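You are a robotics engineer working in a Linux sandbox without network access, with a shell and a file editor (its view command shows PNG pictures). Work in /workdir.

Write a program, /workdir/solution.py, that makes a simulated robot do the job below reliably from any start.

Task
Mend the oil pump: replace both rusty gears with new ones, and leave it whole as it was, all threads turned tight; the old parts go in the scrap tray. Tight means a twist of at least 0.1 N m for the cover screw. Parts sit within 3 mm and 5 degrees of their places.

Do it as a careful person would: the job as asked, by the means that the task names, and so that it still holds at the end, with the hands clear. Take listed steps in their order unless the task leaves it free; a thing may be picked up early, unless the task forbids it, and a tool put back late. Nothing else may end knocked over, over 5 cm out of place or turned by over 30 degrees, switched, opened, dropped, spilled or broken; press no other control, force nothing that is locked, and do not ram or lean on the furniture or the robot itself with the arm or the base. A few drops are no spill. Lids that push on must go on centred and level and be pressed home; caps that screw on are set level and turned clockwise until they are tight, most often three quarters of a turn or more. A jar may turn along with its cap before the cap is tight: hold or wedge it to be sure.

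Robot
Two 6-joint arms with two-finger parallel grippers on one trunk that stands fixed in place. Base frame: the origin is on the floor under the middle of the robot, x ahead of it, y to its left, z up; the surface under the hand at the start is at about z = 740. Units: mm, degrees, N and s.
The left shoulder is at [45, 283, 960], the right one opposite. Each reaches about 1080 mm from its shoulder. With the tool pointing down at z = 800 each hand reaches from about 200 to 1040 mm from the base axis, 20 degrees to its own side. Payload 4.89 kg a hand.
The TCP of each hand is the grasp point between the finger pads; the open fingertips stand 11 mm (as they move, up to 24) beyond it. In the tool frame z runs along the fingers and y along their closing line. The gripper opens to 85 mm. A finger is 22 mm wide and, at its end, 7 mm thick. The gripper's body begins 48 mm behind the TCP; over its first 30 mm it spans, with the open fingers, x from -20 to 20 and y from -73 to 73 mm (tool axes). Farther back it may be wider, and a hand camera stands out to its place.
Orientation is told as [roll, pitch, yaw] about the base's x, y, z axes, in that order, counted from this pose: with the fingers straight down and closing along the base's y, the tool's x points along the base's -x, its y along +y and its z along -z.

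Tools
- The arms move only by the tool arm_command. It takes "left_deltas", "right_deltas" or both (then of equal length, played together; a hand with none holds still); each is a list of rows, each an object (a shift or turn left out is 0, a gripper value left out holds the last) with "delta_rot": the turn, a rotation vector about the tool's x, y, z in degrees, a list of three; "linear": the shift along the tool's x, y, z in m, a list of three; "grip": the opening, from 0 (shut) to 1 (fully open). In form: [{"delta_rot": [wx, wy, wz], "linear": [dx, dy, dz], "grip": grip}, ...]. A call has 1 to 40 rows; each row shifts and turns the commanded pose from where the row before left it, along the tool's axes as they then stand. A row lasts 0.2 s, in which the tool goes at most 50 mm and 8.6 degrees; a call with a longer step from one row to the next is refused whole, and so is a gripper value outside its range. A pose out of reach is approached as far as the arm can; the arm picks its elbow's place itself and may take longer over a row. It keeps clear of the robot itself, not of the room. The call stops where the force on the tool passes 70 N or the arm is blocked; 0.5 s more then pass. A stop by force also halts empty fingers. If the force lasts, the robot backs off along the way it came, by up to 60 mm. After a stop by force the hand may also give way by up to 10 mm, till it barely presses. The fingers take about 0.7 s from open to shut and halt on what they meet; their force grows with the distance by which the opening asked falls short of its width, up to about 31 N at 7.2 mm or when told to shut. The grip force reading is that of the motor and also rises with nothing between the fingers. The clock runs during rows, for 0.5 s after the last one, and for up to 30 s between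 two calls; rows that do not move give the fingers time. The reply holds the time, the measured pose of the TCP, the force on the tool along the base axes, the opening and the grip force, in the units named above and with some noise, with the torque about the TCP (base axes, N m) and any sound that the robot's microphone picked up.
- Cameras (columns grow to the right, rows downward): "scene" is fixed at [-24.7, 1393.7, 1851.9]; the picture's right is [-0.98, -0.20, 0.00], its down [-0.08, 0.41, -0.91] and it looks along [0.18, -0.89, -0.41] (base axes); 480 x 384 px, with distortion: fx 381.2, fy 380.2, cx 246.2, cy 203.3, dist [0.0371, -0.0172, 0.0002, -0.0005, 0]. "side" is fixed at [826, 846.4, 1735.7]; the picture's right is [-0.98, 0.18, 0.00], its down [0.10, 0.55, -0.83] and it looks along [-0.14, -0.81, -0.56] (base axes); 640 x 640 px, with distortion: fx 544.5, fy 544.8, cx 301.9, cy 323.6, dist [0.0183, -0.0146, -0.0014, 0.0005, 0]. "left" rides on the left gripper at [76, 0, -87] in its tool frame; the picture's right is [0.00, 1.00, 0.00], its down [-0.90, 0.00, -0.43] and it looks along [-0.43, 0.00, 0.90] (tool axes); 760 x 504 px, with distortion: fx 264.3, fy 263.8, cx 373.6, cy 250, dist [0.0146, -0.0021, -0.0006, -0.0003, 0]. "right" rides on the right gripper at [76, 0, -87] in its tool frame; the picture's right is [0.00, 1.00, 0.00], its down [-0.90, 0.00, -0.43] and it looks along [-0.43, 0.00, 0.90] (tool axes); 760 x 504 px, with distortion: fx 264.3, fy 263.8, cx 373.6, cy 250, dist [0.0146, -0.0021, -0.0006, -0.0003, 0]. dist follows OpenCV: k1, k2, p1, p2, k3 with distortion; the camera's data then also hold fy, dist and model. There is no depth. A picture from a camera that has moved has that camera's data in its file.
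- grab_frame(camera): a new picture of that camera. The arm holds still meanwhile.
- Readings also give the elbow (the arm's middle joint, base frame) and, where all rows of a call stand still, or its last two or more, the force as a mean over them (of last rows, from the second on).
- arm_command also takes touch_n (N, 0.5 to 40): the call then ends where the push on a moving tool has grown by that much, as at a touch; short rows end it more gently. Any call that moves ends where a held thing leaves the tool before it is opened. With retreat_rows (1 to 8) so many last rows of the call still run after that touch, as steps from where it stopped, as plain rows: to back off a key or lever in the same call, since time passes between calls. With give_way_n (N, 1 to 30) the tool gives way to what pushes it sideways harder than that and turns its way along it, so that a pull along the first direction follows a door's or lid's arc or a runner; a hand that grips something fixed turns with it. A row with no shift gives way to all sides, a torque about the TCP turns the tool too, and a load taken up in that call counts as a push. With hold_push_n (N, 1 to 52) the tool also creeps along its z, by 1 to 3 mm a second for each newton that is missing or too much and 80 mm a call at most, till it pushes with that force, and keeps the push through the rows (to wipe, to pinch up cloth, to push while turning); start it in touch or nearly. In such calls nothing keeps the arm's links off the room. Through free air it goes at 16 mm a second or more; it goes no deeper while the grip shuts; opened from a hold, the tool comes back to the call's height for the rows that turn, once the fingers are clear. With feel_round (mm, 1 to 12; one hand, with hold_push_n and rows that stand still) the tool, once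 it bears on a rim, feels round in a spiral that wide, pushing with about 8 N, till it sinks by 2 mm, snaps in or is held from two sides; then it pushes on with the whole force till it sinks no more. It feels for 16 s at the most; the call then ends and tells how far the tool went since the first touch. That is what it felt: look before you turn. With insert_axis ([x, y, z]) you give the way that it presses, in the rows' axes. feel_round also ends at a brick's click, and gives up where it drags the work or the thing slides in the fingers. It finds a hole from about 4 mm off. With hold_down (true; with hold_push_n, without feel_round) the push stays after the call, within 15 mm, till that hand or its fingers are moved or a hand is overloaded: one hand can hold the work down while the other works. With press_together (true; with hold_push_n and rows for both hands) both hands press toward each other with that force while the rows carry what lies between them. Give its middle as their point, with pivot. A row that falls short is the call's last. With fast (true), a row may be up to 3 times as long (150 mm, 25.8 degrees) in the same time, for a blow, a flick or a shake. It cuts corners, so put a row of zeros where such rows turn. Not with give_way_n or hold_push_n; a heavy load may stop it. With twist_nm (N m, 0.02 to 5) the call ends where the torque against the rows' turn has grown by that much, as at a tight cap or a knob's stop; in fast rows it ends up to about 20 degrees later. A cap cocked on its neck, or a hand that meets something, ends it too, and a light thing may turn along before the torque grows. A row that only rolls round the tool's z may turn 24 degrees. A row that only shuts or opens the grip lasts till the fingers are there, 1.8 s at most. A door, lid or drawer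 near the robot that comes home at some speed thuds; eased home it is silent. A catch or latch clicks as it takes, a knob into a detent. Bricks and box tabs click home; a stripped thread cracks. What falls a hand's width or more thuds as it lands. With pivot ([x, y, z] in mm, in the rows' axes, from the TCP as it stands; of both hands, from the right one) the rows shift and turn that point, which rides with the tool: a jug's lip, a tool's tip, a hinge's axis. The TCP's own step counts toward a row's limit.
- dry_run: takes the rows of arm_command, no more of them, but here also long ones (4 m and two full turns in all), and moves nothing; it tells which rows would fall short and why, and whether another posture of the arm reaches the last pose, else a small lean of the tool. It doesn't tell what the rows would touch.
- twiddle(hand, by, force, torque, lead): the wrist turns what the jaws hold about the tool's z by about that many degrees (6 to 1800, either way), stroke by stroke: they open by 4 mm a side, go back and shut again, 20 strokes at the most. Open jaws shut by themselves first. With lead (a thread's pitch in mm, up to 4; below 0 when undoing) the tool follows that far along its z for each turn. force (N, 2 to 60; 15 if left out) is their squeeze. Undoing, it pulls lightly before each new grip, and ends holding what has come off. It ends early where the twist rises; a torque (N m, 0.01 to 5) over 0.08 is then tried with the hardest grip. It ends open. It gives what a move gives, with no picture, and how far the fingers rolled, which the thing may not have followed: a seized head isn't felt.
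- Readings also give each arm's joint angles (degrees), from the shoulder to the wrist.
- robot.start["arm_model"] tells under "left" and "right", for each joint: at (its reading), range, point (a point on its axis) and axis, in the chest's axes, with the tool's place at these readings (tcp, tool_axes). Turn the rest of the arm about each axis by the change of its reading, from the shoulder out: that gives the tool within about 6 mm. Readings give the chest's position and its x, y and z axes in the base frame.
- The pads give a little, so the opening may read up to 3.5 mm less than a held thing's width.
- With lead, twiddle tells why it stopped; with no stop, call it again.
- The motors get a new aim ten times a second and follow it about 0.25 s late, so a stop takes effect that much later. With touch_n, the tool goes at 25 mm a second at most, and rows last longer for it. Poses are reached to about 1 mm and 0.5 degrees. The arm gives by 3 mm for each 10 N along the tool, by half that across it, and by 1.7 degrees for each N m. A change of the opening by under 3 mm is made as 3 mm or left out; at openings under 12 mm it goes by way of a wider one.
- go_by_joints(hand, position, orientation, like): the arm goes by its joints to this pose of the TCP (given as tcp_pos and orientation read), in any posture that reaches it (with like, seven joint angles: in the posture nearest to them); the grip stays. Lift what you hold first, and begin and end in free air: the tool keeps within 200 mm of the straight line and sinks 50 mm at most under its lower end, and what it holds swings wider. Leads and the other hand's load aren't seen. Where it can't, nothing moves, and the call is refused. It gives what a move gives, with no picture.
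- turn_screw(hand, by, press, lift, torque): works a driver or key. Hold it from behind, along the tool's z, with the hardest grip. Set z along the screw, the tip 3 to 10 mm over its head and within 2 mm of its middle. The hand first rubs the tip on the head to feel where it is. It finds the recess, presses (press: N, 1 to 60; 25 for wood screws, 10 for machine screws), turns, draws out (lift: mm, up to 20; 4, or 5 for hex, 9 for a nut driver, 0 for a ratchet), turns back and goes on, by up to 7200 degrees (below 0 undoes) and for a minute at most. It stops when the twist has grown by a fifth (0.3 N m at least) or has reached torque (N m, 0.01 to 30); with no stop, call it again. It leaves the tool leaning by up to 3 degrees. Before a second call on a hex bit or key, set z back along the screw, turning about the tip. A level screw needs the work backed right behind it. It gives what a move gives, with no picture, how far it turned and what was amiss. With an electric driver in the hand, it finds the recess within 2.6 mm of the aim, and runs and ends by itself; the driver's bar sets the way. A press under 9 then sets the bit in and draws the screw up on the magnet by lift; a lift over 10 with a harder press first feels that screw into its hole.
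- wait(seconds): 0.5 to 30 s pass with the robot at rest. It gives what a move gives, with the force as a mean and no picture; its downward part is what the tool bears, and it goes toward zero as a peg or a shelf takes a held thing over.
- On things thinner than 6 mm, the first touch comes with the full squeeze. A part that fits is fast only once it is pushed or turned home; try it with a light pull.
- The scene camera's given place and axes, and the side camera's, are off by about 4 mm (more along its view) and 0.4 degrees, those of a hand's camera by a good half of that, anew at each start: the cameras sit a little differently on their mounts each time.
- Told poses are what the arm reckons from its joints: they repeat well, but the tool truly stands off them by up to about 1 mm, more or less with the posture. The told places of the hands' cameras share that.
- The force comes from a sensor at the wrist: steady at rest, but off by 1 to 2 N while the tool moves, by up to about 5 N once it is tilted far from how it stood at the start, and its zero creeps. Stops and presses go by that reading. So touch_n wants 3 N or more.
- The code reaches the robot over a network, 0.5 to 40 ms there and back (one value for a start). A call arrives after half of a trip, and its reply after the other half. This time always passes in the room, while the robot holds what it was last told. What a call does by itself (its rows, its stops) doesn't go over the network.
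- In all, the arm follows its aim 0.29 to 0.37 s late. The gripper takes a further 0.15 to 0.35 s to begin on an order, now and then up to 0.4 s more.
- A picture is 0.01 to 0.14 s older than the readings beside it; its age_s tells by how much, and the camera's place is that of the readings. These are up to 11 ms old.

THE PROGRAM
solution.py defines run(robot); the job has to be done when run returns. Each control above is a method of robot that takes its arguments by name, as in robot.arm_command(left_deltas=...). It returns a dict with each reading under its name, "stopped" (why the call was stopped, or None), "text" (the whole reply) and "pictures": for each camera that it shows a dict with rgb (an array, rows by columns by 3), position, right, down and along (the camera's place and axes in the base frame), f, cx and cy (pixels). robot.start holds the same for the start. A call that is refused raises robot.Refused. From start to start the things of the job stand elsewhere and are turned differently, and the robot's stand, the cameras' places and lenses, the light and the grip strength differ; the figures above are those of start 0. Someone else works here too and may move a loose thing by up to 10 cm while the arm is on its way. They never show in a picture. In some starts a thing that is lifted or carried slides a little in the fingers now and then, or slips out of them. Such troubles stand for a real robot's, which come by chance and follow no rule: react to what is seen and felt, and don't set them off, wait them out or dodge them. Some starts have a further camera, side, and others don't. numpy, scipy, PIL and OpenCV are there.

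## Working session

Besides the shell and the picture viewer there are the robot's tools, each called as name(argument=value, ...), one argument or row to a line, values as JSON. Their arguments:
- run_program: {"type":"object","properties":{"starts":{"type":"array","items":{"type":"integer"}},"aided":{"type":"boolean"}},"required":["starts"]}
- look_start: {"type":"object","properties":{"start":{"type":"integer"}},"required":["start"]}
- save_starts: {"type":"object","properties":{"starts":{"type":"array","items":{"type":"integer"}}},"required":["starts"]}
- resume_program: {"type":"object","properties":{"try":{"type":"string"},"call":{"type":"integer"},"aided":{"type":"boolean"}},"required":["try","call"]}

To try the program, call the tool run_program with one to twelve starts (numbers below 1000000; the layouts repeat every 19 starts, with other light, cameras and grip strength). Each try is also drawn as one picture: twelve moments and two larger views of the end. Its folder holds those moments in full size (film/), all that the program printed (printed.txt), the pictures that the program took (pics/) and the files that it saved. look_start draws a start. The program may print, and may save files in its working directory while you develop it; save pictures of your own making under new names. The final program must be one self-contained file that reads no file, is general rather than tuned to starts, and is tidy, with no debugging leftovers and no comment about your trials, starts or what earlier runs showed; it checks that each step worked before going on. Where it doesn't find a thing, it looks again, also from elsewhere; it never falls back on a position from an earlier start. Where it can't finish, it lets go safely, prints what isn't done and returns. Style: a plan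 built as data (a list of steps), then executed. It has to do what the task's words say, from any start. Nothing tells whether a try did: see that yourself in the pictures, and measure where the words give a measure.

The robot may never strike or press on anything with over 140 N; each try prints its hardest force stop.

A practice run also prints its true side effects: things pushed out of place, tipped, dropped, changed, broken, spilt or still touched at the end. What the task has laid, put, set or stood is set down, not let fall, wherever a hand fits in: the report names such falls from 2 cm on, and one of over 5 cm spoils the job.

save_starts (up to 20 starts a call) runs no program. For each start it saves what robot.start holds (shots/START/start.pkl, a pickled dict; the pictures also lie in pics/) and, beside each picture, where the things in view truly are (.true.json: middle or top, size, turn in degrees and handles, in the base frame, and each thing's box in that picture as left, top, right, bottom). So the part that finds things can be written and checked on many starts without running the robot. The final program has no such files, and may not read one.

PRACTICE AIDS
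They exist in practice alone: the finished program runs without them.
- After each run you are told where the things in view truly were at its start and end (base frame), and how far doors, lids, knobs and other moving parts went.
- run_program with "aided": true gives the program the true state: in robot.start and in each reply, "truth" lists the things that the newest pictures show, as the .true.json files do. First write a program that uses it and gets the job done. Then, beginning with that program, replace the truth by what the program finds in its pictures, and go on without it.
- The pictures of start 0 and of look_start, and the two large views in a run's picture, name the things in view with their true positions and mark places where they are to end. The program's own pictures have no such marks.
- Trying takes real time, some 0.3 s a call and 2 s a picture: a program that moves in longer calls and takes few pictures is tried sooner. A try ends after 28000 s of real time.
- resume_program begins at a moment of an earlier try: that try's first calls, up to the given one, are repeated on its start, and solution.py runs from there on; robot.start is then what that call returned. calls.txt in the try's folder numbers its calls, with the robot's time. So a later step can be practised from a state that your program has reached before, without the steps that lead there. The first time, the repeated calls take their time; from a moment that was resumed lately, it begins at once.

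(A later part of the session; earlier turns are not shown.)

run_program(
  starts=[0],
  aided=true,
)

```text
start 0: the program ran to its end; ended at 282 s after 120 calls; force stops 0; side effects: none; picture: runs/005_start0/film.png
truly, at the start (base frame, mm): new gear middle [673.0, 69.0, 768.0], turned 162.0 degrees; new gear middle [1073.0, 183.0, 768.0], turned 25.0 degrees; pump cover middle [796.0, 33.0, 810.0], turned -135.0 degrees; cover screw middle [808.0, 77.0, 800.0], turned -135.0 degrees; cover screw middle [841.0, 45.0, 800.0], turned -135.0 degrees; cover screw middle [768.0, 4.0, 800.0], turned -135.0 degrees; scrap tray top [618.0, -88.0, 744.0], turned -163.0 degrees; scrap tray middle [618.0, -88.0, 755.0], turned -163.0 degrees; screw block middle [739.0, 163.0, 747.0], turned -142.0 degrees; leaflet middle [943.0, -101.0, 873.0], turned -137.0 degrees
truly, at the end (base frame, mm): new gear middle [673.0, 69.0, 768.0], turned 162.0 degrees; new gear middle [1073.0, 183.0, 768.0], turned 25.0 degrees; pump cover middle [796.0, 33.0, 810.0], turned -135.0 degrees; cover screw middle [808.0, 77.0, 800.0], turned -135.0 degrees; cover screw middle [841.0, 45.0, 805.0], turned 31.0 degrees; cover screw middle [768.0, 4.0, 800.0], turned -135.0 degrees; scrap tray top [618.0, -88.0, 744.0], turned -163.0 degrees; gear block middle [950.0, 130.0, 755.0], turned -144.0 degrees; leaflet middle [943.0, -101.0, 873.0], turned -137.0 degrees; screw block middle [739.0, 163.0, 747.0], turned -142.0 degrees; stubby screwdriver middle [869.0, 266.0, 756.0], turned -140.0 degrees; scrap tray middle [618.0, -88.0, 755.0], turned -163.0 degrees; precombustion cup middle [1011.0, 404.0, 749.0], turned -75.0 degrees
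41.0, 45.0, 805.0], 141.0, 0)
pull | t 227.8 [839.9, 44.4, 838.9] [0.0, -0.3, -29.5] F [-0.6, 0.4, 0.2] T [-0.08, -0.11, 0.0] w 0.0 25.6 stopped in row 4 (left hand): the held thing left the tool; the commanded pose is now the measured one
back | t 229.3 [839.9, 44.2, 838.2] [0.1, -0.4, -29.5] F [0.2, 0.0, 3.6] T [-0.04, -0.04, 0.02] w 0.0 21.1 None
stroke | t 239.7 [840.0, 43.9, 838.0] [-0.2, -0.3, -29.6] F [-0.6, -0.3, 0.6] T [0.02, -0.1, 0.01] w 18.0 0.1 None
grip 0 | t 241.0 [839.9, 43.8, 838.7] [-0.2, -0.3, -29.6] F [0.0, 0.0, 2.0] T [-0.06, 0.02, 0.01] w 0.0 21.2 None
([841.0, 45.0, 805.0], -56.0, 0)
pull | t 242.0 [839.9, 43.7, 839.7] [-0.2, -0.3, -29.6] F [-0.1, 0.0, -0.2] T [-0.03, -0.03, 0.0] w 0.0 25.5 stopped in row 4 (left hand): the held thing left the tool; the commanded pose is now the measured one
back | t 243.5 [839.7, 44.1, 838.7] [-0.2, -0.3, -29.6] F [-0.9, 0.6, 2.3] T [-0.11, -0.15, -0.01] w 0.0 20.7 None
stroke | t 248.3 [839.6, 44.0, 839.0] [-0.1, 0.1, 30.4] F [-0.4, 1.0, 0.5] T [-0.16, -0.11, 0.01] w 0.0 25.0 stopped in row 17 (left hand): the held thing left the tool; the commanded pose is now the measured one
grip 0 | t 249.2 [839.7, 44.0, 839.0] [-0.2, 0.1, 30.2] F [-0.6, 0.5, 0.3] T [-0.11, -0.09, 0.01] w 0.0 25.1 None
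([841.0, 45.0, 805.0], 30.0, 0)
pull | t 250.7 [839.9, 43.8, 840.9] [-0.2, 0.1, 30.2] F [0.2, -0.5, -0.1] T [0.05, 0.02, 0.01] w 0.0 24.9 None
back | t 252.2 [839.8, 43.8, 838.9] [-0.2, 0.1, 30.2] F [-0.5, 0.0, 0.5] T [-0.03, -0.09, 0.02] w 0.0 25.0 None
stroke | t 262.8 [839.5, 43.6, 839.6] [-0.2, 0.3, 30.4] F [0.4, 0.4, 1.0] T [-0.06, 0.04, 0.0] w 18.0 0.1 None
grip 0 | t 264.3 [839.5, 43.5, 839.6] [-0.2, 0.3, 30.5] F [0.4, 0.6, 0.9] T [-0.1, 0.03, 0.0] w 0.0 25.3 None
([841.0, 45.0, 805.0], 31.0, 0)
pull | t 265.8 [839.6, 43.6, 841.9] [-0.2, 0.3, 30.5] F [-0.5, 0.6, 0.1] T [-0.1, -0.09, 0.0] w 0.0 25.1 None
back | t 267.3 [839.6, 43.7, 839.7] [-0.2, 0.3, 30.5] F [-0.6, 0.0, -0.3] T [-0.03, -0.11, 0.01] w 0.0 25.1 None
stroke | t 277.8 [839.9, 43.9, 840.5] [-0.2, 0.1, 30.3] F [-0.6, 0.3, 0.1] T [-0.05, -0.09, 0.01] w 18.0 0.1 None
grip 0 | t 279.3 [839.9, 43.8, 840.5] [-0.2, 0.1, 30.3] F [-0.6, 0.7, -0.2] T [-0.11, -0.1, 0.0] w 0.0 25.4 None
([841.0, 45.0, 805.0], 31.0, 0)
pull | t 280.8 [839.8, 43.9, 842.6] [-0.2, 0.1, 30.3] F [-1.0, 0.3, -0.6] T [-0.05, -0.16, 0.0] w 0.0 25.0 None
back | t 282.3 [839.8, 43.6, 840.6] [-0.2, 0.1, 30.3] F [-0.8, -0.4, -0.3] T [0.05, -0.13, 0.02] w 0.0 24.5 None
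531.084858417511
```

```bash
cd /workdir; cut -c1-190 runs/005_start0/printed.txt
```

```text
go [780 100 900] | t 2.3 [779.6, 99.3, 899.6] [0.1, 0.2, -0.1] F [-1.5, 0.5, 0.2] T [-0.11, -0.22, 0.0] w 18.4 0.0 None
go [841  44 850] | t 3.8 [841.5, 44.8, 850.2] [-0.2, 0.0, -10.1] F [-0.4, 0.9, 0.2] T [-0.14, -0.06, 0.01] w 18.4 0.0 None
touch | t 9.3 [841.8, 44.4, 829.9] [-0.2, -0.1, -10.1] F [-0.6, -0.2, 0.5] T [0.03, -0.11, 0.0] w 18.4 0.0 stopped in row 25 (left hand): the force on the tool changed by as much as was aske
up | t 10.2 [841.9, 44.4, 829.9] [-0.2, -0.1, -10.1] F [-0.7, -0.3, 0.7] T [0.06, -0.03, 0.01] w 18.4 0.0 None
grip 0 | t 11.4 [841.8, 44.1, 830.0] [-0.3, -0.1, -10.1] F [-0.2, -1.4, 0.3] T [-0.02, -0.01, 0.0] w 10.4 30.3 None
undo ([841.0, 45.0, 800.0], -133.0, 0) | t 13.1 [841.8, 44.1, 830.0] [-0.2, -0.1, -8.6] F [-0.6, 0.5, 0.5] T [-0.09, -0.08, -0.01] w 10.4 30.3 None
undo ([841.0, 45.0, 800.0], -132.0, 0) | t 14.8 [841.8, 44.1, 830.1] [-0.2, -0.1, -7.1] F [-0.3, 1.4, -0.1] T [-0.14, -0.06, 0.0] w 10.4 31.0 None
undo ([841.0, 45.0, 800.0], -130.0, 0) | t 16.5 [841.8, 44.2, 830.1] [-0.2, -0.1, -5.5] F [-1.3, 1.5, 0.0] T [-0.17, -0.16, 0.01] w 10.4 31.1 None
undo ([841.0, 45.0, 800.0], -128.0, 0) | t 18.2 [841.8, 44.2, 830.1] [-0.2, -0.1, -4.1] F [-1.2, 0.4, -0.1] T [0.0, -0.17, -0.01] w 10.4 30.5 None
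undo ([841.0, 45.0, 800.0], -127.0, 0) | t 19.8 [841.8, 44.3, 830.1] [-0.2, -0.1, -2.6] F [-1.1, 0.7, 0.5] T [-0.03, -0.13, 0.01] w 10.4 30.7 None
undo ([841.0, 45.0, 800.0], -125.0, 0) | t 21.5 [841.8, 44.3, 830.1] [-0.2, -0.1, -1.1] F [0.1, -0.1, 0.2] T [0.06, 0.0, 0.01] w 10.4 31.0 None
undo ([841.0, 45.0, 800.0], -123.0, 0) | t 23.2 [841.8, 44.3, 830.1] [-0.2, -0.1, 0.4] F [-0.3, 0.8, 0.7] T [-0.08, -0.09, 0.01] w 10.4 30.6 None
undo ([841.0, 45.0, 800.0], -122.0, 0) | t 24.9 [841.8, 44.4, 830.2] [-0.2, -0.1, 2.0] F [-0.1, 1.1, 0.7] T [-0.15, -0.06, 0.0] w 10.4 30.7 None
undo ([841.0, 45.0, 800.0], -120.0, 0) | t 26.6 [841.8, 44.4, 830.2] [-0.1, -0.2, 3.5] F [-0.8, 1.1, 1.0] T [-0.11, -0.11, 0.0] w 10.4 30.4 None
undo ([841.0, 45.0, 800.0], -118.0, 0) | t 28.2 [841.8, 44.4, 830.2] [-0.1, -0.2, 5.0] F [-0.5, 1.0, 0.3] T [-0.12, -0.06, 0.0] w 10.4 30.9 None
do ([841.0, 45.0, 800.0], -119.0, 0) | t 29.9 [841.8, 44.4, 830.2] [-0.1, -0.2, 2.7] F [-0.8, -0.1, 1.1] T [-0.08, -0.16, 0.01] w 10.4 31.0 None
do ([841.0, 45.0, 800.0], -121.0, 0) | t 31.6 [841.8, 44.3, 830.2] [-0.1, -0.2, 0.1] F [-1.0, 0.6, 0.9] T [-0.11, -0.1, 0.01] w 10.4 30.8 None
do ([841.0, 45.0, 800.0], -124.0, 0) | t 33.3 [841.8, 44.2, 830.2] [-0.2, -0.2, -2.6] F [-0.3, 0.1, 0.1] T [-0.06, -0.14, 0.01] w 10.4 31.0 None
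do ([841.0, 45.0, 800.0], -126.0, 0) | t 34.9 [841.8, 44.2, 830.2] [-0.2, -0.2, -5.0] F [-0.1, 0.6, 0.8] T [-0.12, 0.02, 0.0] w 10.4 30.5 None
do ([841.0, 45.0, 800.0], -128.0, 0) | t 36.6 [841.8, 44.1, 830.2] [-0.1, -0.2, -7.5] F [-0.6, 1.2, 0.1] T [-0.23, -0.07, 0.01] w 10.4 30.6 None
do ([841.0, 45.0, 800.0], -129.0, 0) | t 38.3 [841.7, 44.0, 830.2] [-0.2, -0.2, -10.0] F [0.2, 0.3, 0.5] T [-0.06, -0.03, -0.01] w 10.4 30.5 None
do ([841.0, 45.0, 800.0], -130.0, 0) | t 40.0 [841.7, 44.0, 830.3] [-0.2, -0.2, -12.5] F [-1.3, 0.2, 0.6] T [-0.05, -0.16, -0.01] w 10.4 30.4 None
do ([841.0, 45.0, 800.0], -132.0, 0) | t 41.6 [841.7, 44.0, 830.3] [-0.3, -0.3, -14.7] F [0.1, -2.7, 0.1] T [-0.09, -0.13, 0.02] w 10.4 30.5 None
do ([841.0, 45.0, 800.0], -134.0, 0) | t 43.3 [841.6, 43.9, 830.3] [-0.2, -0.3, -17.6] F [0.7, -1.7, 0.0] T [-0.19, -0.05, 0.03] w 10.4 30.2 None
do ([841.0, 45.0, 800.0], -135.0, 0) | t 45.0 [841.6, 43.9, 830.3] [-0.3, -0.4, -19.8] F [-0.6, -1.6, 0.4] T [-0.25, -0.18, 0.01] w 10.4 30.0 None
do ([841.0, 45.0, 800.0], -137.0, 0) | t 46.7 [841.6, 43.7, 830.1] [-0.1, -0.1, -22.4] F [-1.4, -3.0, 0.0] T [-0.18, -0.09, 0.04] w 10.4 30.4 None
do ([841.0, 45.0, 800.0], -139.0, 0) | t 48.4 [841.5, 43.7, 830.1] [-0.2, -0.2, -25.1] F [1.5, -2.6, 0.9] T [-0.15, 0.02, 0.02] w 10.4 30.8 None
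do ([841.0, 45.0, 800.0], -141.0, 0) | t 50.0 [841.5, 43.5, 830.1] [0.0, -0.1, -27.4] F [0.7, -3.3, 0.5] T [-0.07, -0.12, 0.06] w 10.4 31.1 None
do ([841.0, 45.0, 800.0], -143.0, 0) | t 51.7 [841.5, 43.6, 830.0] [-0.3, -0.1, -29.9] F [-1.8, -3.6, 1.2] T [-0.09, -0.11, 0.05] w 10.4 30.9 None
do ([841.0, 45.0, 800.0], -145.0, 0) | t 53.4 [841.4, 43.4, 830.0] [-0.1, -0.1, -32.4] F [-2.5, -2.8, 0.7] T [-0.17, -0.11, 0.06] w 10.4 30.7 None
do ([841.0, 45.0, 800.0], -146.0, 0) | t 55.1 [841.4, 43.4, 829.9] [-0.3, -0.1, -35.0] F [-1.5, -2.8, 0.2] T [-0.18, -0.04, 0.04] w 10.4 31.0 None
grip 18 | t 56.4 [842.2, 44.7, 829.9] [0.1, -0.5, -35.0] F [-0.4, 0.5, -0.2] T [-0.09, -0.08, 0.01] w 18.4 0.0 None
go [841  44 830] | t 58.9 [840.5, 44.5, 830.1] [0.2, 0.0, 30.0] F [-0.7, 0.4, -0.5] T [-0.07, -0.1, 0.0] w 18.4 0.1 None
grip 0 | t 60.1 [840.4, 44.5, 830.1] [0.2, 0.0, 30.0] F [-0.9, 0.1, 0.0] T [0.04, -0.02, -0.01] w 10.4 30.2 None
do ([841.0, 45.0, 800.0], -146.0, 0) | t 61.8 [840.4, 44.5, 830.1] [0.2, 0.0, 25.0] F [-0.5, 0.1, 0.3] T [-0.02, -0.1, 0.04] w 10.4 30.8 None
do ([841.0, 45.0, 800.0], -146.0, 0) | t 63.5 [840.4, 44.5, 830.1] [0.2, 0.0, 20.0] F [0.3, 1.4, -0.2] T [-0.17, -0.04, 0.01] w 10.4 30.8 None
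do ([841.0, 45.0, 800.0], -146.0, 0) | t 65.2 [840.5, 44.4, 830.1] [0.2, 0.4, 15.0] F [-0.9, 1.4, -0.1] T [-0.25, -0.17, -0.03] w 10.4 30.8 None
do ([841.0, 45.0, 800.0], -146.0, 0) | t 66.8 [840.4, 44.4, 830.0] [0.2, 0.4, 10.3] F [-1.6, -0.3, -1.2] T [0.01, -0.23, 0.0] w 10.4 31.0 None
do ([841.0, 45.0, 800.0], -146.0, 0) | t 68.5 [840.5, 44.4, 830.1] [0.2, 0.4, 5.2] F [-0.4, -0.1, 0.8] T [0.05, -0.11, 0.06] w 10.4 30.8 None
do ([841.0, 45.0, 800.0], -148.0, 0) | t 70.2 [840.4, 44.4, 830.1] [0.2, 0.4, 0.3] F [-1.5, 0.9, 0.5] T [-0.16, -0.18, 0.05] w 10.4 30.8 None
do ([841.0, 45.0, 800.0], -149.0, 0) | t 71.9 [840.4, 44.3, 830.1] [0.2, 0.4, -4.8] F [-1.5, -0.1, 0.2] T [0.0, -0.21, 0.05] w 10.8 30.7 None
do ([841.0, 45.0, 800.0], -149.0, 0) | t 73.6 [840.4, 44.3, 830.2] [0.2, 0.4, -9.9] F [-0.7, 0.8, 0.2] T [-0.13, -0.1, 0.04] w 10.8 30.6 None
do ([841.0, 45.0, 800.0], -149.0, 0) | t 75.2 [840.4, 44.3, 830.2] [0.2, 0.4, -15.0] F [-0.9, 1.1, -0.7] T [-0.16, -0.14, 0.05] w 10.8 31.5 None
do ([841.0, 45.0, 800.0], -149.0, 0) | t 76.9 [840.3, 44.3, 830.2] [0.1, 0.4, -20.0] F [-1.0, 0.2, 0.1] T [-0.03, -0.14, -0.03] w 10.8 31.2 None
do ([841.0, 45.0, 800.0], -149.0, 0) | t 78.6 [840.3, 44.3, 830.2] [0.1, 0.4, -25.1] F [-1.0, 0.1, -0.5] T [-0.05, -0.21, -0.02] w 10.4 30.7 None
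do ([841.0, 45.0, 800.0], -149.0, 0) | t 80.3 [840.3, 44.3, 830.2] [0.1, 0.4, -29.8] F [-0.5, -0.4, 0.0] T [0.05, -0.07, -0.01] w 10.4 30.7 None
grip 18 | t 81.5 [840.3, 44.3, 830.2] [0.1, 0.4, -29.8] F [-0.4, -0.4, -0.3] T [0.05, -0.06, 0.01] w 18.4 0.1 None
([841.0, 45.0, 800.0], -149.0, 0)
220.83549904823303
stroke | t 92.1 [840.8, 44.1, 830.9] [0.0, 0.4, -30.0] F [-0.1, 0.1, 0.8] T [-0.03, -0.03, 0.01] w 17.6 0.0 None
grip 0 | t 93.4 [840.7, 44.0, 830.9] [0.0, 0.4, -30.0] F [-0.2, -0.1, 0.6] T [-0.09, -0.04, 0.0] w 10.4 30.6 None
([841.0, 45.0, 800.0], 30.0, 0)
pull | t 94.9 [840.7, 44.0, 830.9] [0.0, 0.4, -30.0] F [-0.1, 0.1, -4.9] T [-0.05, -0.03, -0.01] w 10.4 31.2 None
back | t 96.4 [840.7, 44.0, 830.9] [0.0, 0.4, -30.0] F [-0.3, 0.3, 0.3] T [-0.02, 0.0, -0.01] w 10.4 30.6 None
stroke | t 106.9 [840.8, 43.8, 831.9] [0.0, 0.3, -29.9] F [-0.2, 0.1, 0.1] T [-0.03, -0.04, 0.0] w 17.6 0.1 None
grip 0 | t 108.4 [840.7, 43.6, 831.9] [0.0, 0.4, -29.9] F [-0.2, -0.8, 0.0] T [0.02, 0.0, 0.0] w 10.4 30.5 None
([841.0, 45.0, 801.0], -150.0, 0)
pull | t 109.9 [840.7, 43.6, 831.9] [0.0, 0.4, -29.9] F [-0.2, -0.4, -5.1] T [0.01, -0.01, -0.02] w 10.4 30.6 None
back | t 111.4 [840.7, 43.6, 831.9] [0.0, 0.4, -29.9] F [-0.6, 0.1, 0.1] T [0.0, -0.03, -0.01] w 10.4 30.6 None
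stroke | t 122.1 [840.5, 44.3, 832.9] [0.0, 0.3, -29.9] F [-0.7, 0.2, 0.2] T [-0.06, -0.11, 0.0] w 17.6 0.1 None
grip 0 | t 123.6 [840.3, 43.9, 834.6] [0.0, 0.2, -29.9] F [-1.3, -0.1, 3.7] T [-0.01, -0.03, 0.01] w 0.0 21.1 None
([841.0, 45.0, 801.0], 22.0, 0)
pull | t 125.1 [840.2, 43.9, 834.6] [0.0, 0.3, -29.9] F [0.0, -0.4, 0.5] T [0.05, -0.02, 0.0] w 0.0 20.5 None
back | t 126.5 [840.2, 43.9, 834.6] [0.0, 0.2, -29.8] F [-0.6, 0.0, 3.7] T [-0.03, -0.08, 0.0] w 0.0 20.8 None
stroke | t 137.3 [840.7, 44.2, 833.6] [0.1, 0.1, -29.8] F [-1.0, 0.2, -0.1] T [-0.04, -0.16, 0.0] w 18.0 0.2 None
grip 0 | t 138.8 [840.8, 44.0, 835.1] [0.1, 0.1, -29.8] F [-0.8, -0.3, 3.9] T [0.0, -0.04, -0.02] w 0.0 20.7 None
([841.0, 45.0, 802.0], -147.0, 0)
pull | t 140.3 [840.8, 44.0, 835.2] [0.1, 0.1, -29.8] F [-0.8, -0.1, 0.8] T [0.03, -0.12, 0.0] w 0.0 21.2 None
back | t 141.7 [840.8, 44.0, 835.1] [0.1, 0.1, -29.8] F [-0.6, 0.2, 3.2] T [-0.03, -0.11, -0.01] w 0.0 21.4 None
stroke | t 152.3 [840.3, 44.2, 834.1] [0.1, 0.3, -29.9] F [-0.5, -0.1, 0.3] T [0.01, -0.09, 0.01] w 18.0 0.0 None
grip 0 | t 154.0 [840.5, 44.1, 835.7] [0.1, 0.3, -29.9] F [-1.5, 0.3, 1.6] T [-0.06, -0.14, -0.01] w 0.0 20.9 None
([841.0, 45.0, 802.0], 28.0, 0)
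pull | t 155.0 [840.2, 44.2, 836.6] [0.1, 0.3, -29.9] F [-0.9, 0.3, -0.6] T [-0.05, -0.13, 0.0] w 0.0 25.4 stopped in row 4 (left hand): the held thing left the tool; the commanded pose is n
back | t 156.5 [840.7, 44.0, 835.7] [0.1, 0.2, -29.9] F [-0.5, 0.5, 2.3] T [-0.06, -0.09, 0.01] w 0.0 20.9 None
stroke | t 167.2 [840.3, 44.1, 834.9] [0.2, 0.1, -29.8] F [-1.3, 0.0, -0.8] T [-0.01, -0.2, 0.01] w 18.0 0.0 None
grip 0 | t 168.7 [840.1, 44.0, 836.2] [0.2, 0.1, -29.8] F [-0.7, 0.3, 1.8] T [-0.06, -0.1, 0.02] w 0.0 21.5 None
([841.0, 45.0, 803.0], -163.0, 0)
pull | t 169.6 [840.0, 44.3, 837.0] [0.2, 0.1, -29.8] F [-0.4, 0.4, -0.5] T [-0.07, -0.09, 0.01] w 0.0 25.4 stopped in row 4 (left hand): the held thing left the tool; the commanded pose is 
back | t 171.1 [839.7, 44.0, 836.2] [0.2, 0.1, -29.8] F [-1.3, 0.3, 2.3] T [-0.06, -0.17, 0.01] w 0.0 21.1 None
stroke | t 181.6 [840.4, 43.9, 835.6] [0.3, 0.1, -29.7] F [-0.6, -0.3, -0.5] T [-0.01, -0.11, 0.0] w 18.0 0.1 None
grip 0 | t 183.3 [840.3, 44.0, 836.7] [0.3, 0.0, -29.7] F [-1.5, 0.5, 2.3] T [-0.07, -0.22, -0.01] w 0.0 21.2 None
([841.0, 45.0, 803.0], 2.0, 0)
pull | t 184.3 [840.4, 43.9, 837.7] [0.3, 0.1, -29.7] F [-1.3, 0.5, -0.6] T [-0.1, -0.22, 0.01] w 0.0 25.4 stopped in row 4 (left hand): the held thing left the tool; the commanded pose is n
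back | t 185.8 [840.4, 43.8, 836.5] [0.3, 0.0, -29.7] F [-1.0, 0.2, 1.7] T [-0.03, -0.15, 0.01] w 0.0 21.4 None
stroke | t 196.7 [840.5, 44.1, 836.4] [0.2, -0.1, -29.6] F [-0.8, 0.0, 0.2] T [-0.02, -0.11, 0.0] w 18.0 0.1 None
grip 0 | t 198.0 [840.4, 44.1, 837.0] [0.2, -0.1, -29.6] F [-1.0, 0.2, 1.3] T [-0.12, -0.1, 0.0] w 0.0 21.6 None
([841.0, 45.0, 804.0], 173.0, 0)
pull | t 198.9 [840.4, 44.3, 838.1] [0.2, -0.1, -29.6] F [-0.7, 0.6, -0.4] T [-0.1, -0.13, 0.01] w 0.0 25.3 stopped in row 3 (left hand): the held thing left the tool; the commanded pose is 
back | t 200.4 [840.2, 44.2, 837.2] [0.2, -0.1, -29.6] F [0.2, 0.5, 2.9] T [-0.04, 0.01, 0.0] w 0.0 21.2 None
stroke | t 211.2 [839.9, 44.5, 836.9] [-0.1, 0.0, -29.5] F [-0.7, 0.1, 0.2] T [-0.03, -0.11, 0.0] w 18.0 0.0 None
grip 0 | t 212.5 [839.8, 44.4, 837.7] [0.2, -0.4, -29.5] F [-0.1, -0.8, 1.8] T [0.04, -0.05, 0.01] w 0.0 21.1 None
([841.0, 45.0, 804.0], -23.0, 0)
pull | t 213.4 [840.2, 44.4, 838.6] [0.2, -0.4, -29.4] F [-0.2, -0.3, 0.2] T [0.02, -0.04, 0.01] w 0.0 25.1 stopped in row 3 (left hand): the held thing left the tool; the commanded pose is 
back | t 214.9 [840.1, 44.5, 837.4] [0.2, -0.4, -29.4] F [-0.1, 1.0, 2.5] T [-0.16, -0.1, 0.0] w 0.0 21.2 None
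stroke | t 225.5 [839.9, 44.4, 837.2] [0.1, -0.3, -29.5] F [-0.7, 0.1, 0.3] T [-0.03, -0.12, 0.0] w 18.0 0.0 None
grip 0 | t 226.8 [839.8, 44.3, 837.8] [0.0, -0.3, -29.5] F [-0.8, 0.1, 2.0] T [-0.09, -0.07, 0.01] w 0.0 20.9 None
([841.0, 45.0, 805.0], 141.0, 0)
pull | t 227.8 [839.9, 44.4, 838.9] [0.0, -0.3, -29.5] F [-0.6, 0.4, 0.2] T [-0.08, -0.11, 0.0] w 0.0 25.6 stopped in row 4 (left hand): the held thing left the tool; the commanded pose is n
back | t 229.3 [839.9, 44.2, 838.2] [0.1, -0.4, -29.5] F [0.2, 0.0, 3.6] T [-0.04, -0.04, 0.02] w 0.0 21.1 None
stroke | t 239.7 [840.0, 43.9, 838.0] [-0.2, -0.3, -29.6] F [-0.6, -0.3, 0.6] T [0.02, -0.1, 0.01] w 18.0 0.1 None
grip 0 | t 241.0 [839.9, 43.8, 838.7] [-0.2, -0.3, -29.6] F [0.0, 0.0, 2.0] T [-0.06, 0.02, 0.01] w 0.0 21.2 None
([841.0, 45.0, 805.0], -56.0, 0)
pull | t 242.0 [839.9, 43.7, 839.7] [-0.2, -0.3, -29.6] F [-0.1, 0.0, -0.2] T [-0.03, -0.03, 0.0] w 0.0 25.5 stopped in row 4 (left hand): the held thing left the tool; the commanded pose is
back | t 243.5 [839.7, 44.1, 838.7] [-0.2, -0.3, -29.6] F [-0.9, 0.6, 2.3] T [-0.11, -0.15, -0.01] w 0.0 20.7 None
stroke | t 248.3 [839.6, 44.0, 839.0] [-0.1, 0.1, 30.4] F [-0.4, 1.0, 0.5] T [-0.16, -0.11, 0.01] w 0.0 25.0 stopped in row 17 (left hand): the held thing left the tool; the commanded pose i
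grip 0 | t 249.2 [839.7, 44.0, 839.0] [-0.2, 0.1, 30.2] F [-0.6, 0.5, 0.3] T [-0.11, -0.09, 0.01] w 0.0 25.1 None
([841.0, 45.0, 805.0], 30.0, 0)
pull | t 250.7 [839.9, 43.8, 840.9] [-0.2, 0.1, 30.2] F [0.2, -0.5, -0.1] T [0.05, 0.02, 0.01] w 0.0 24.9 None
back | t 252.2 [839.8, 43.8, 838.9] [-0.2, 0.1, 30.2] F [-0.5, 0.0, 0.5] T [-0.03, -0.09, 0.02] w 0.0 25.0 None
stroke | t 262.8 [839.5, 43.6, 839.6] [-0.2, 0.3, 30.4] F [0.4, 0.4, 1.0] T [-0.06, 0.04, 0.0] w 18.0 0.1 None
grip 0 | t 264.3 [839.5, 43.5, 839.6] [-0.2, 0.3, 30.5] F [0.4, 0.6, 0.9] T [-0.1, 0.03, 0.0] w 0.0 25.3 None
([841.0, 45.0, 805.0], 31.0, 0)
pull | t 265.8 [839.6, 43.6, 841.9] [-0.2, 0.3, 30.5] F [-0.5, 0.6, 0.1] T [-0.1, -0.09, 0.0] w 0.0 25.1 None
back | t 267.3 [839.6, 43.7, 839.7] [-0.2, 0.3, 30.5] F [-0.6, 0.0, -0.3] T [-0.03, -0.11, 0.01] w 0.0 25.1 None
stroke | t 277.8 [839.9, 43.9, 840.5] [-0.2, 0.1, 30.3] F [-0.6, 0.3, 0.1] T [-0.05, -0.09, 0.01] w 18.0 0.1 None
grip 0 | t 279.3 [839.9, 43.8, 840.5] [-0.2, 0.1, 30.3] F [-0.6, 0.7, -0.2] T [-0.11, -0.1, 0.0] w 0.0 25.4 None
([841.0, 45.0, 805.0], 31.0, 0)
pull | t 280.8 [839.8, 43.9, 842.6] [-0.2, 0.1, 30.3] F [-1.0, 0.3, -0.6] T [-0.05, -0.16, 0.0] w 0.0 25.0 None
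back | t 282.3 [839.8, 43.6, 840.6] [-0.2, 0.1, 30.3] F [-0.8, -0.4, -0.3] T [0.05, -0.13, 0.02] w 0.0 24.5 None
531.084858417511
```

```bash
cd /workdir; cat > dev/vis.py <<'EOF'
import numpy as np, cv2, json
def load(f):
    d=json.load(open(f[:-4]+'.json'))
    d={k:(np.array(v) if isinstance(v,list) else v) for k,v in d.items()}
    d['rgb']=cv2.imread(f)[:,:,::-1].copy(); return d
def project(c,P):
    P=np.asarray(P,float)-c['position']
    z=P@c['along']; x=P@c['right']/z; y=P@c['down']/z
    k1,k2,p1,p2,k3=c['dist']; r=x*x+y*y; g=1+r*(k1+r*(k2+r*k3))
    xd=x*g+2*p1*x*y+p2*(r+2*x*x); yd=y*g+p1*(r+2*y*y)+2*p2*x*y
    return np.stack([c['f']*xd+c['cx'],c['fy']*yd+c['cy']],-1)
def ortho(c,o,yaw,z,w,h,res):
    a=np.radians(yaw); ex=np.array([np.cos(a),np.sin(a),0]); ey=np.array([np.sin(a),-np.cos(a),0])
    U,V=np.meshgrid(np.arange(-w/2,w/2,res),np.arange(-h/2,h/2,res))
    P=np.array([o[0],o[1],z])+U[...,None]*ex+V[...,None]*ey
    m=project(c,P).astype(np.float32)
    return cv2.remap(c['rgb'],m[...,0],m[...,1],cv2.INTER_CUBIC)
def grid(im,w,h,res,step=10):
    im=(255*(im/255.)**0.7).astype(np.uint8).copy()
    for u in range(-int(w/2//step)*step,int(w/2)+1,step):
        for v in range(-int(h/2//step)*step,int(h/2)+1,step):
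            cv2.drawMarker(im,(int(round((u+w/2)/res)),int(round((v+h/2)/res))),(0,255,0) if u and v else (255,0,0),cv2.MARKER_CROSS,5)
    return im
def save(f,im): cv2.imwrite(f,np.ascontiguousarray(im[:,:,::-1]))
EOF
cat > /tmp/c.py <<'EOF'
import sys; sys.path.insert(0,'dev')
from vis import *
P='runs/002_start0/pics/'
o=lambda f,c,y,z:grid(ortho(load(P+f),c,y,z,120,76,1/6),120,76,1/6)
a=np.hstack([o('023_left.png',(869,266),-140,756.5),o('020_left.png',(869,266),-140,756.5)])
b=np.hstack([o('016_left.png',(796,33),-135,806),o('016_left.png',(796,33),-135,822)])
c=np.hstack([o('013_left.png',(796,33),-135,806),o('018_left.png',(673,69),162,785)])
save('/tmp/a.png',np.vstack([a,b,c]))
EOF
python3 /tmp/c.py
```

```text
(no output)
```

View /tmp/a.png

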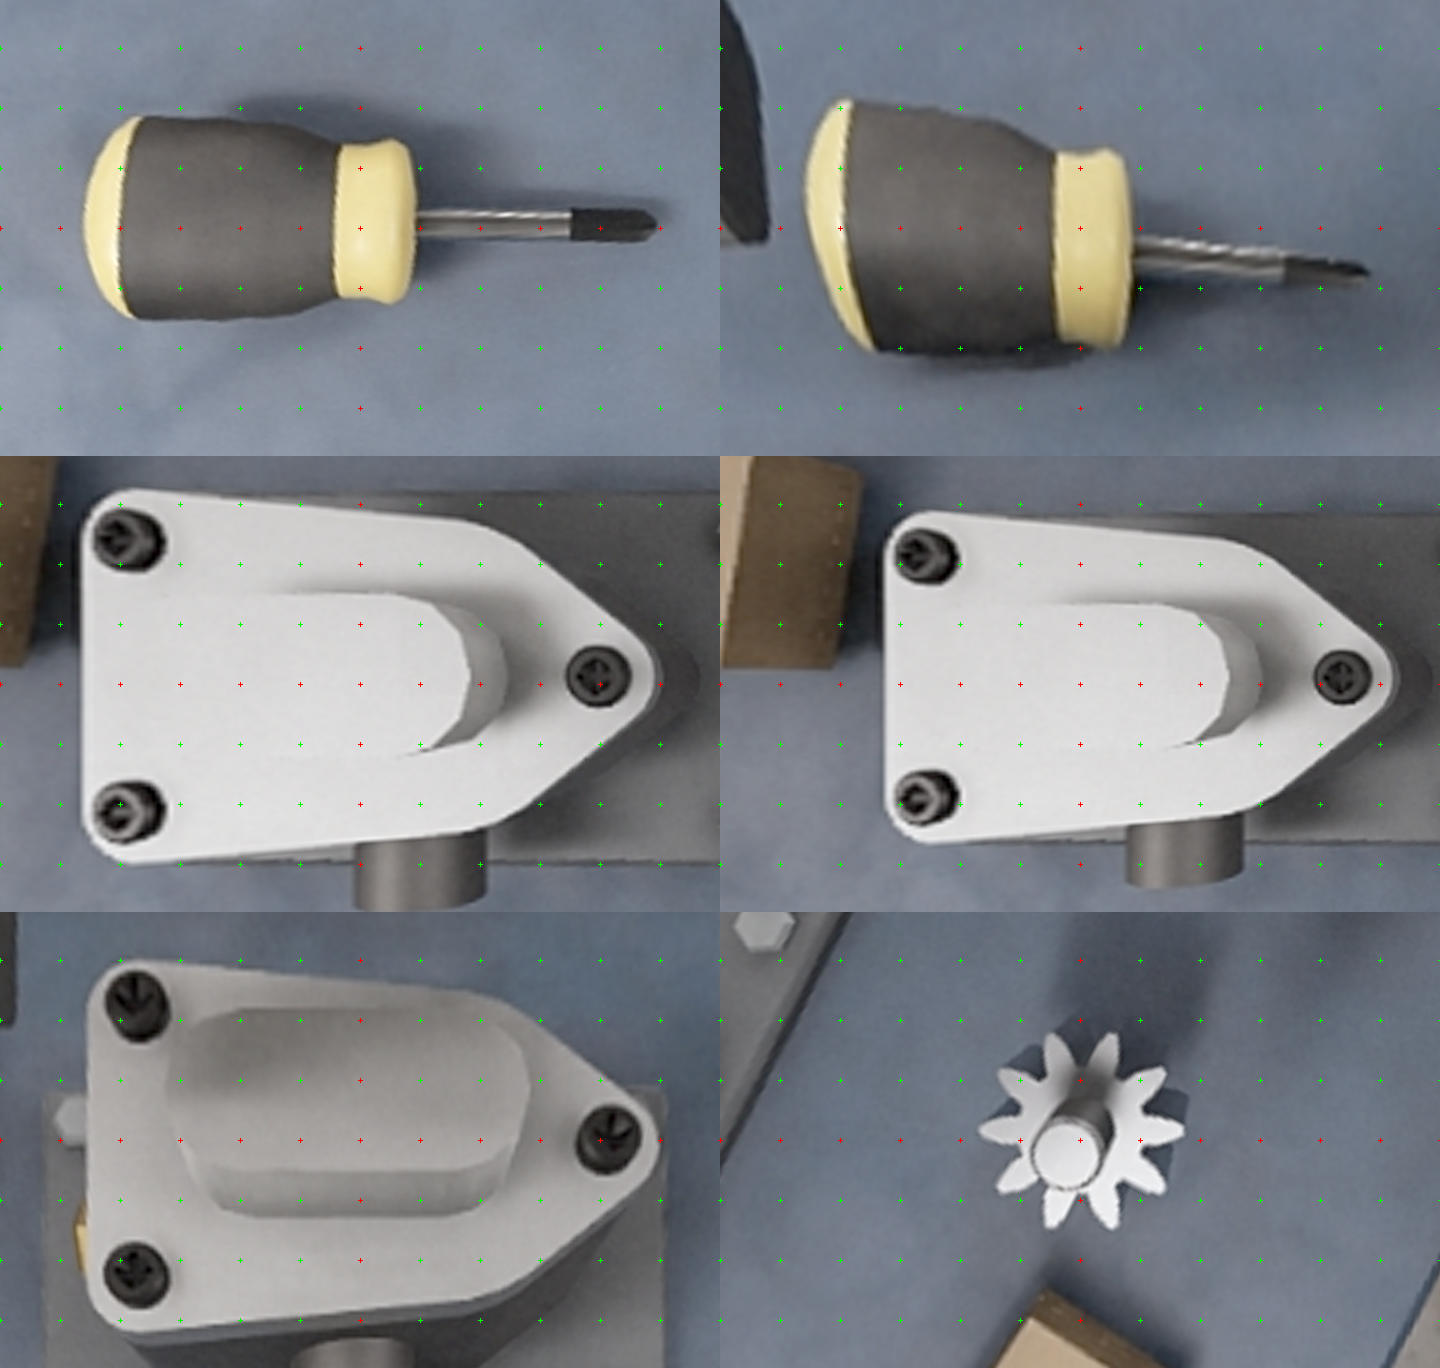

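```bash
cd /workdir; cat > /tmp/c.py <<'EOF'
import sys; sys.path.insert(0,'dev')
from vis import *
def ray(c,uv):
    K=np.array([[c['f'],0,c['cx']],[0,c['fy'],c['cy']],[0,0,1]])
    x,y=cv2.undistortPoints(np.array([[uv]],float),K,c['dist'])[0,0]
    d=c['along']+x*c['right']+y*c['down']; return c['position'],d/np.linalg.norm(d)
def tri(obs):
    A=np.zeros((3,3));b=np.zeros(3)
    for c,uv in obs:
        o,d=ray(c,uv); M=np.eye(3)-np.outer(d,d); A+=M;b+=M@o
    return np.linalg.solve(A,b)
S=load('shots/0/pics/000_side.png');R=load('shots/0/pics/000_right.png');L=load('shots/0/pics/000_left.png')
print('grey corner',tri([(S,(303,347)),(R,(383,168))]))
def onz(c,uv,z):
    o,d=ray(c,uv); return o+d*(z-o[2])/d[2]
print('blue corner',onz(L,(170,82),740),onz(L,(440,325),740),onz(L,(40,320),740))
ims=[]
for c in (L,R,S):
    im=ortho(c,(750,0),-90,740,1100,900,2.2)
    ims.append(grid(im,1100,900,2.2,100))
save('/tmp/a.png',np.hstack(ims))
EOF
python3 /tmp/c.py
```

```text
grey corner [ 619.00638752 -267.38355487  888.57661441]
blue corner [428.73590862 -57.02935899 740.        ] [868.10442029 369.75619731 740.        ] [ 850.79229829 -462.07830123  740.        ]
```

View /tmp/a.png

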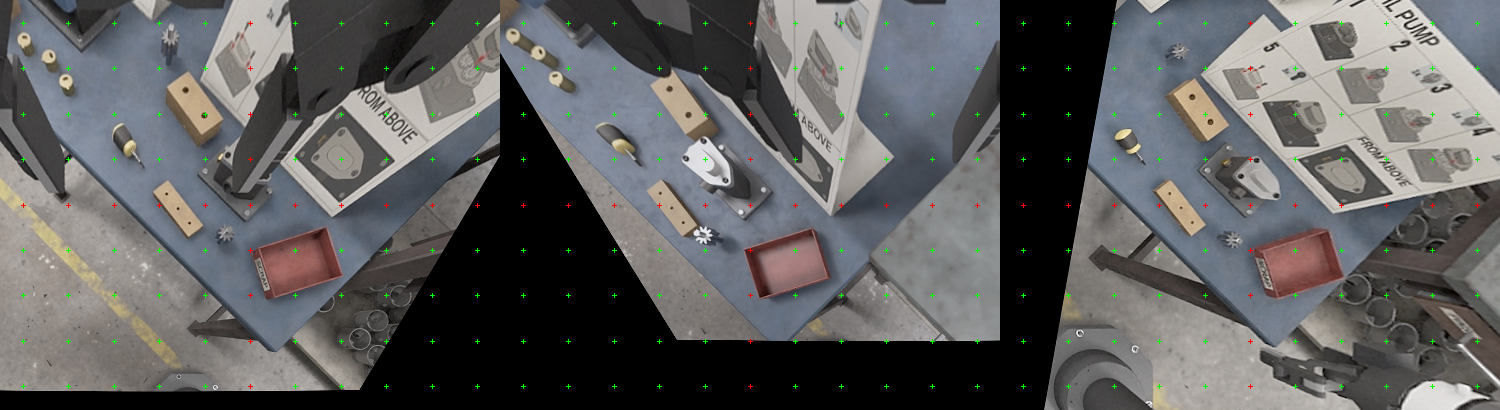

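```bash
cd /workdir; cat > /tmp/c.py <<'EOF'
import sys; sys.path.insert(0,'dev')
from vis import *
import glob
ims=[]
for s in range(19):
    T=[t for f in glob.glob(f'shots/{s}/pics/*.true.json') for t in json.load(open(f))['things'] if t['name']=='pump cover'][0]
    c=load(f'shots/{s}/pics/000_side.png')
    im=grid(ortho(c,T['centre'][:2],-135,750,900,480,2.4),900,480,2.4,100)
    cv2.putText(im,str(s),(3,190),0,0.6,(255,255,0),2)
    ims.append(im)
ims.append(ims[0]*0)
save('/tmp/a.png',np.vstack([np.hstack(ims[i:i+4]) for i in range(0,20,4)]))
EOF
python3 /tmp/c.py
```

```text
(no output)
```

View /tmp/a.png

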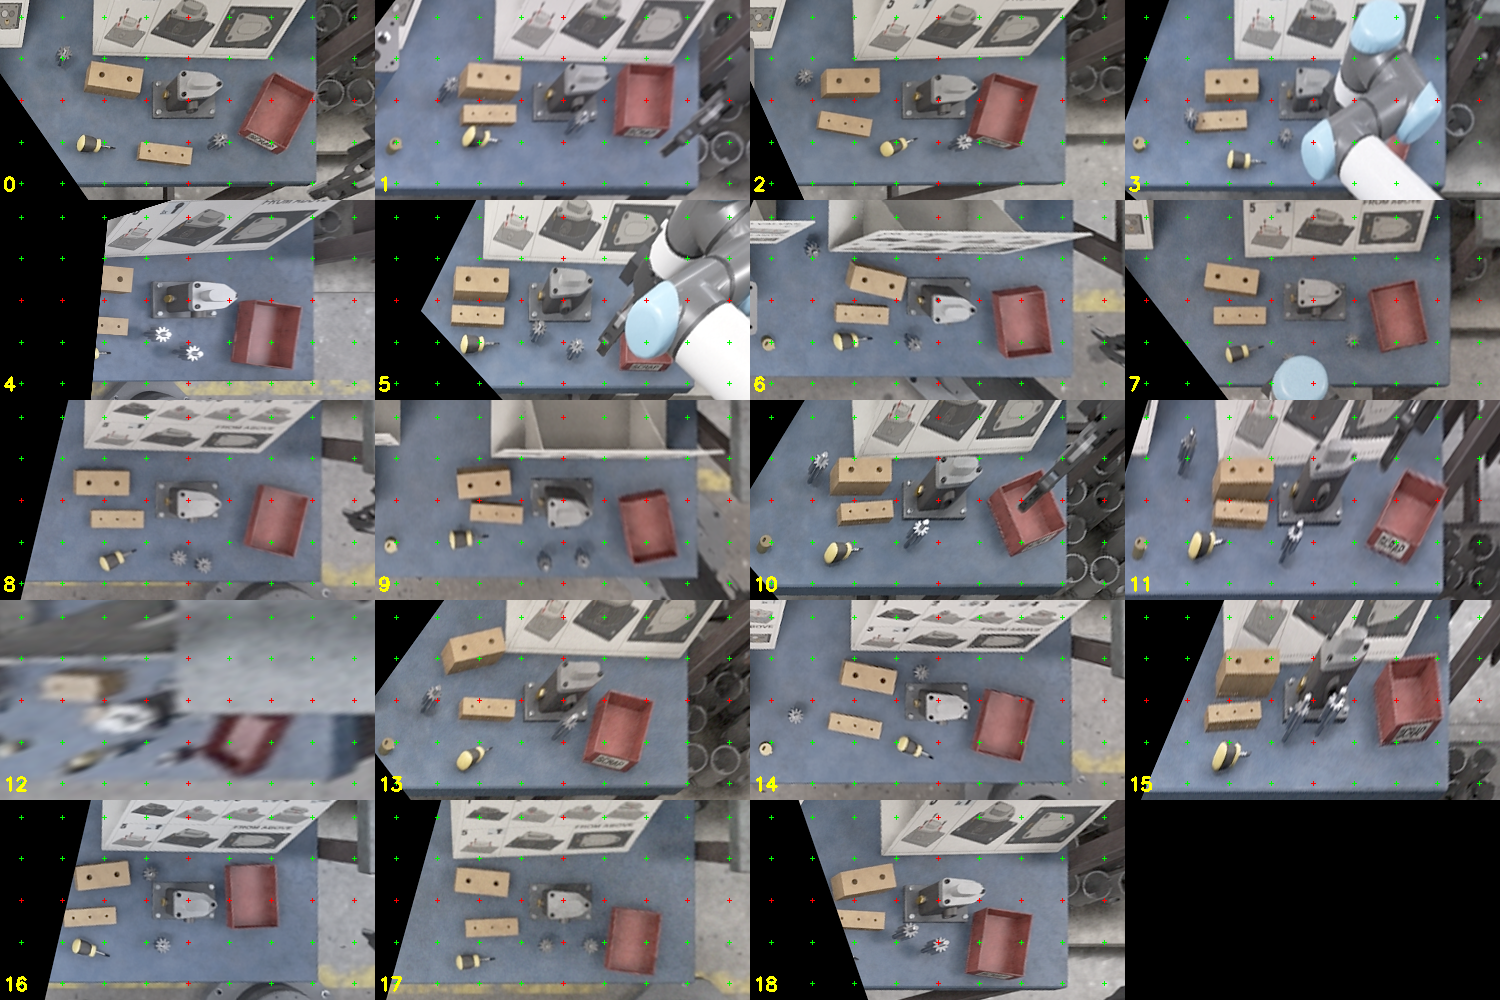

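```bash
cd /workdir; cat > dev/base.py <<'EOF'
import numpy as np, cv2, json, pickle, time
from scipy.spatial.transform import Rotation as Rot
np.set_printoptions(precision=2,suppress=True,linewidth=200)
R0 = np.diag([-1., 1., -1.])
UP=np.array([0,0,1.])
def ori2R(o): return Rot.from_euler('xyz', o, degrees=True).as_matrix() @ R0
def R2ori(R): return Rot.from_matrix(R @ R0.T).as_euler('xyz', degrees=True)
def rot(ax,deg): return Rot.from_rotvec(np.array(ax,float)/np.linalg.norm(ax)*deg,degrees=True).as_matrix()
def down(yaw): return rot(UP,yaw)@R0
def hd(a): return np.array([np.cos(np.radians(a)),np.sin(np.radians(a)),0])
def frame(z,x): return np.column_stack([x,np.cross(z,x),z])
class Arm:
    def __init__(s, robot, hand):
        s.r, s.h = robot, hand
        s.last = robot.start; s.sync()
    def pose(s):
        return np.array(s.last[s.h+'_tcp_pos']), ori2R(s.last[s.h+'_orientation'])
    def sync(s): s.p,s.R=s.pose()
    def rows(s, p1, Rb, step=45., rstep=8.4, grip=None):
        p0,Ra=s.p,s.R; p1=np.array(p1,float)
        rv = Rot.from_matrix(Ra.T @ Rb).as_rotvec(degrees=True)
        n = max(1, int(np.ceil(max(np.linalg.norm(p1-p0)/step, np.linalg.norm(rv)/rstep))))
        out=[]
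        for i in range(n):
            Ri = Ra @ Rot.from_rotvec(rv*i/n, degrees=True).as_matrix()
            row = dict(linear=(Ri.T @ (p1-p0)/n/1000).tolist(), delta_rot=(rv/n).tolist())
            if grip is not None: row['grip']=grip/85
            out.append(row)
        s.p,s.R=p1,Rb
        return out
    def cmd(s, rows, **kw):
        for i in range(0,len(rows),40):
            s.last = s.r.arm_command(**{s.h+'_deltas': rows[i:i+40]}, **kw)
            if s.last['stopped']: s.sync(); break
        return s.last
    def go(s, p, R=None, step=45., grip=None, fine=False, **kw):
        R=s.R if R is None else R
        s.cmd(s.rows(p,R,step=step,grip=grip), **kw)
        if fine and not s.last['stopped']:
            q,Q=s.pose()
            if np.linalg.norm(q-s.p)>0.6 or Rot.from_matrix(Q.T@s.R).magnitude()>0.007:
                s.sync(); s.cmd(s.rows(p,R))
        s.show('go %s'%np.round(p,1))
        return s.last
    def show(s,tag=''):
        l=s.last;h=s.h
        print(h[0],tag,'| t',l['t'],l[h+'_tcp_pos'],l[h+'_orientation'],'F',l[h+'_ft_force'],'T',l[h+'_ft_torque'],'w',l[h+'_width'],l[h+'_finger_force'],(l['stopped'] or '')[:70])
    def grip(s,w):
        s.cmd([dict(grip=w/85.)]); s.show('grip %s'%w); return s.last
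    def pic(s,cam=None):
        return s.r.grab_frame(camera=cam or s.h)
    def do(s,name,**kw):
        s.last=getattr(s.r,name)(hand=s.h,**kw); s.sync(); s.show(name)
        print('   ',[l for l in s.last['text'].split('\n') if not l.startswith(('left','right','chest','t:'))])
def tr(r,name):
    return [(t['centre'],t['yaw'],t['tilt']) for t in r.get('truth',[]) if name in t['name'] and 'centre' in t]
EOF
cat > dev/e5.py <<'EOF'
def run(robot):
    L=Arm(robot,'left'); Rr=Arm(robot,'right'); t0=time.time()
    pump=np.array([796,33,0.]); ex,ey=hd(-135),hd(-45)
    c=np.array([869,266,756.5]); u=hd(-140)
    g=c-26*u+[0,0,9]
    L.go(g+[0,0,70],down(40),grip=55,fine=True); L.pic()
    L.go(g,step=30); L.grip(0); L.pic()
    L.go(g+[0,0,150]); 
    Tt=rot([0,1,0],20); a,b,d=Tt@ey,Tt@-ex,Tt@-UP
    S=pump+130*ex-110*ey+[0,0,980]     # point of the handle's axis
    L.go(S-9*a,frame(a,d),fine=True); print(L.last['left_joint angles'],tr(L.pic(),'driver'))
    G=S+(26+23)*d-13*b
    Rr.go(G-70*b,frame(b,d),grip=25,fine=True); print(Rr.last['right_joint angles']); Rr.pic(); Rr.pic('side')
    Rr.go(G,step=30,fine=True); Rr.pic(); Rr.grip(0); Rr.pic(); L.pic()
    L.grip(50); print(tr(Rr.pic('side'),'driver'))
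    L.go(S+2*d,frame(d,-a),fine=True); print(tr(L.pic(),'driver'))
    L.grip(0); L.pic(); Rr.pic(); Rr.grip(25); Rr.pic(); L.pic()
    Rr.go(G-80*b); Rr.pic(); Rr.pic('side')
    print(time.time()-t0)
    L.go([808,77,950],down(-45))
    L.go([808,77,810+71.5+7],fine=True); print(tr(L.pic(),'driver'))
    L.do('turn_screw',by=-1000,press=10); print(tr(L.pic(),'screw'))
    print(time.time()-t0)
EOF
cat dev/base.py dev/e5.py > solution.py
```

```text
(no output)
```

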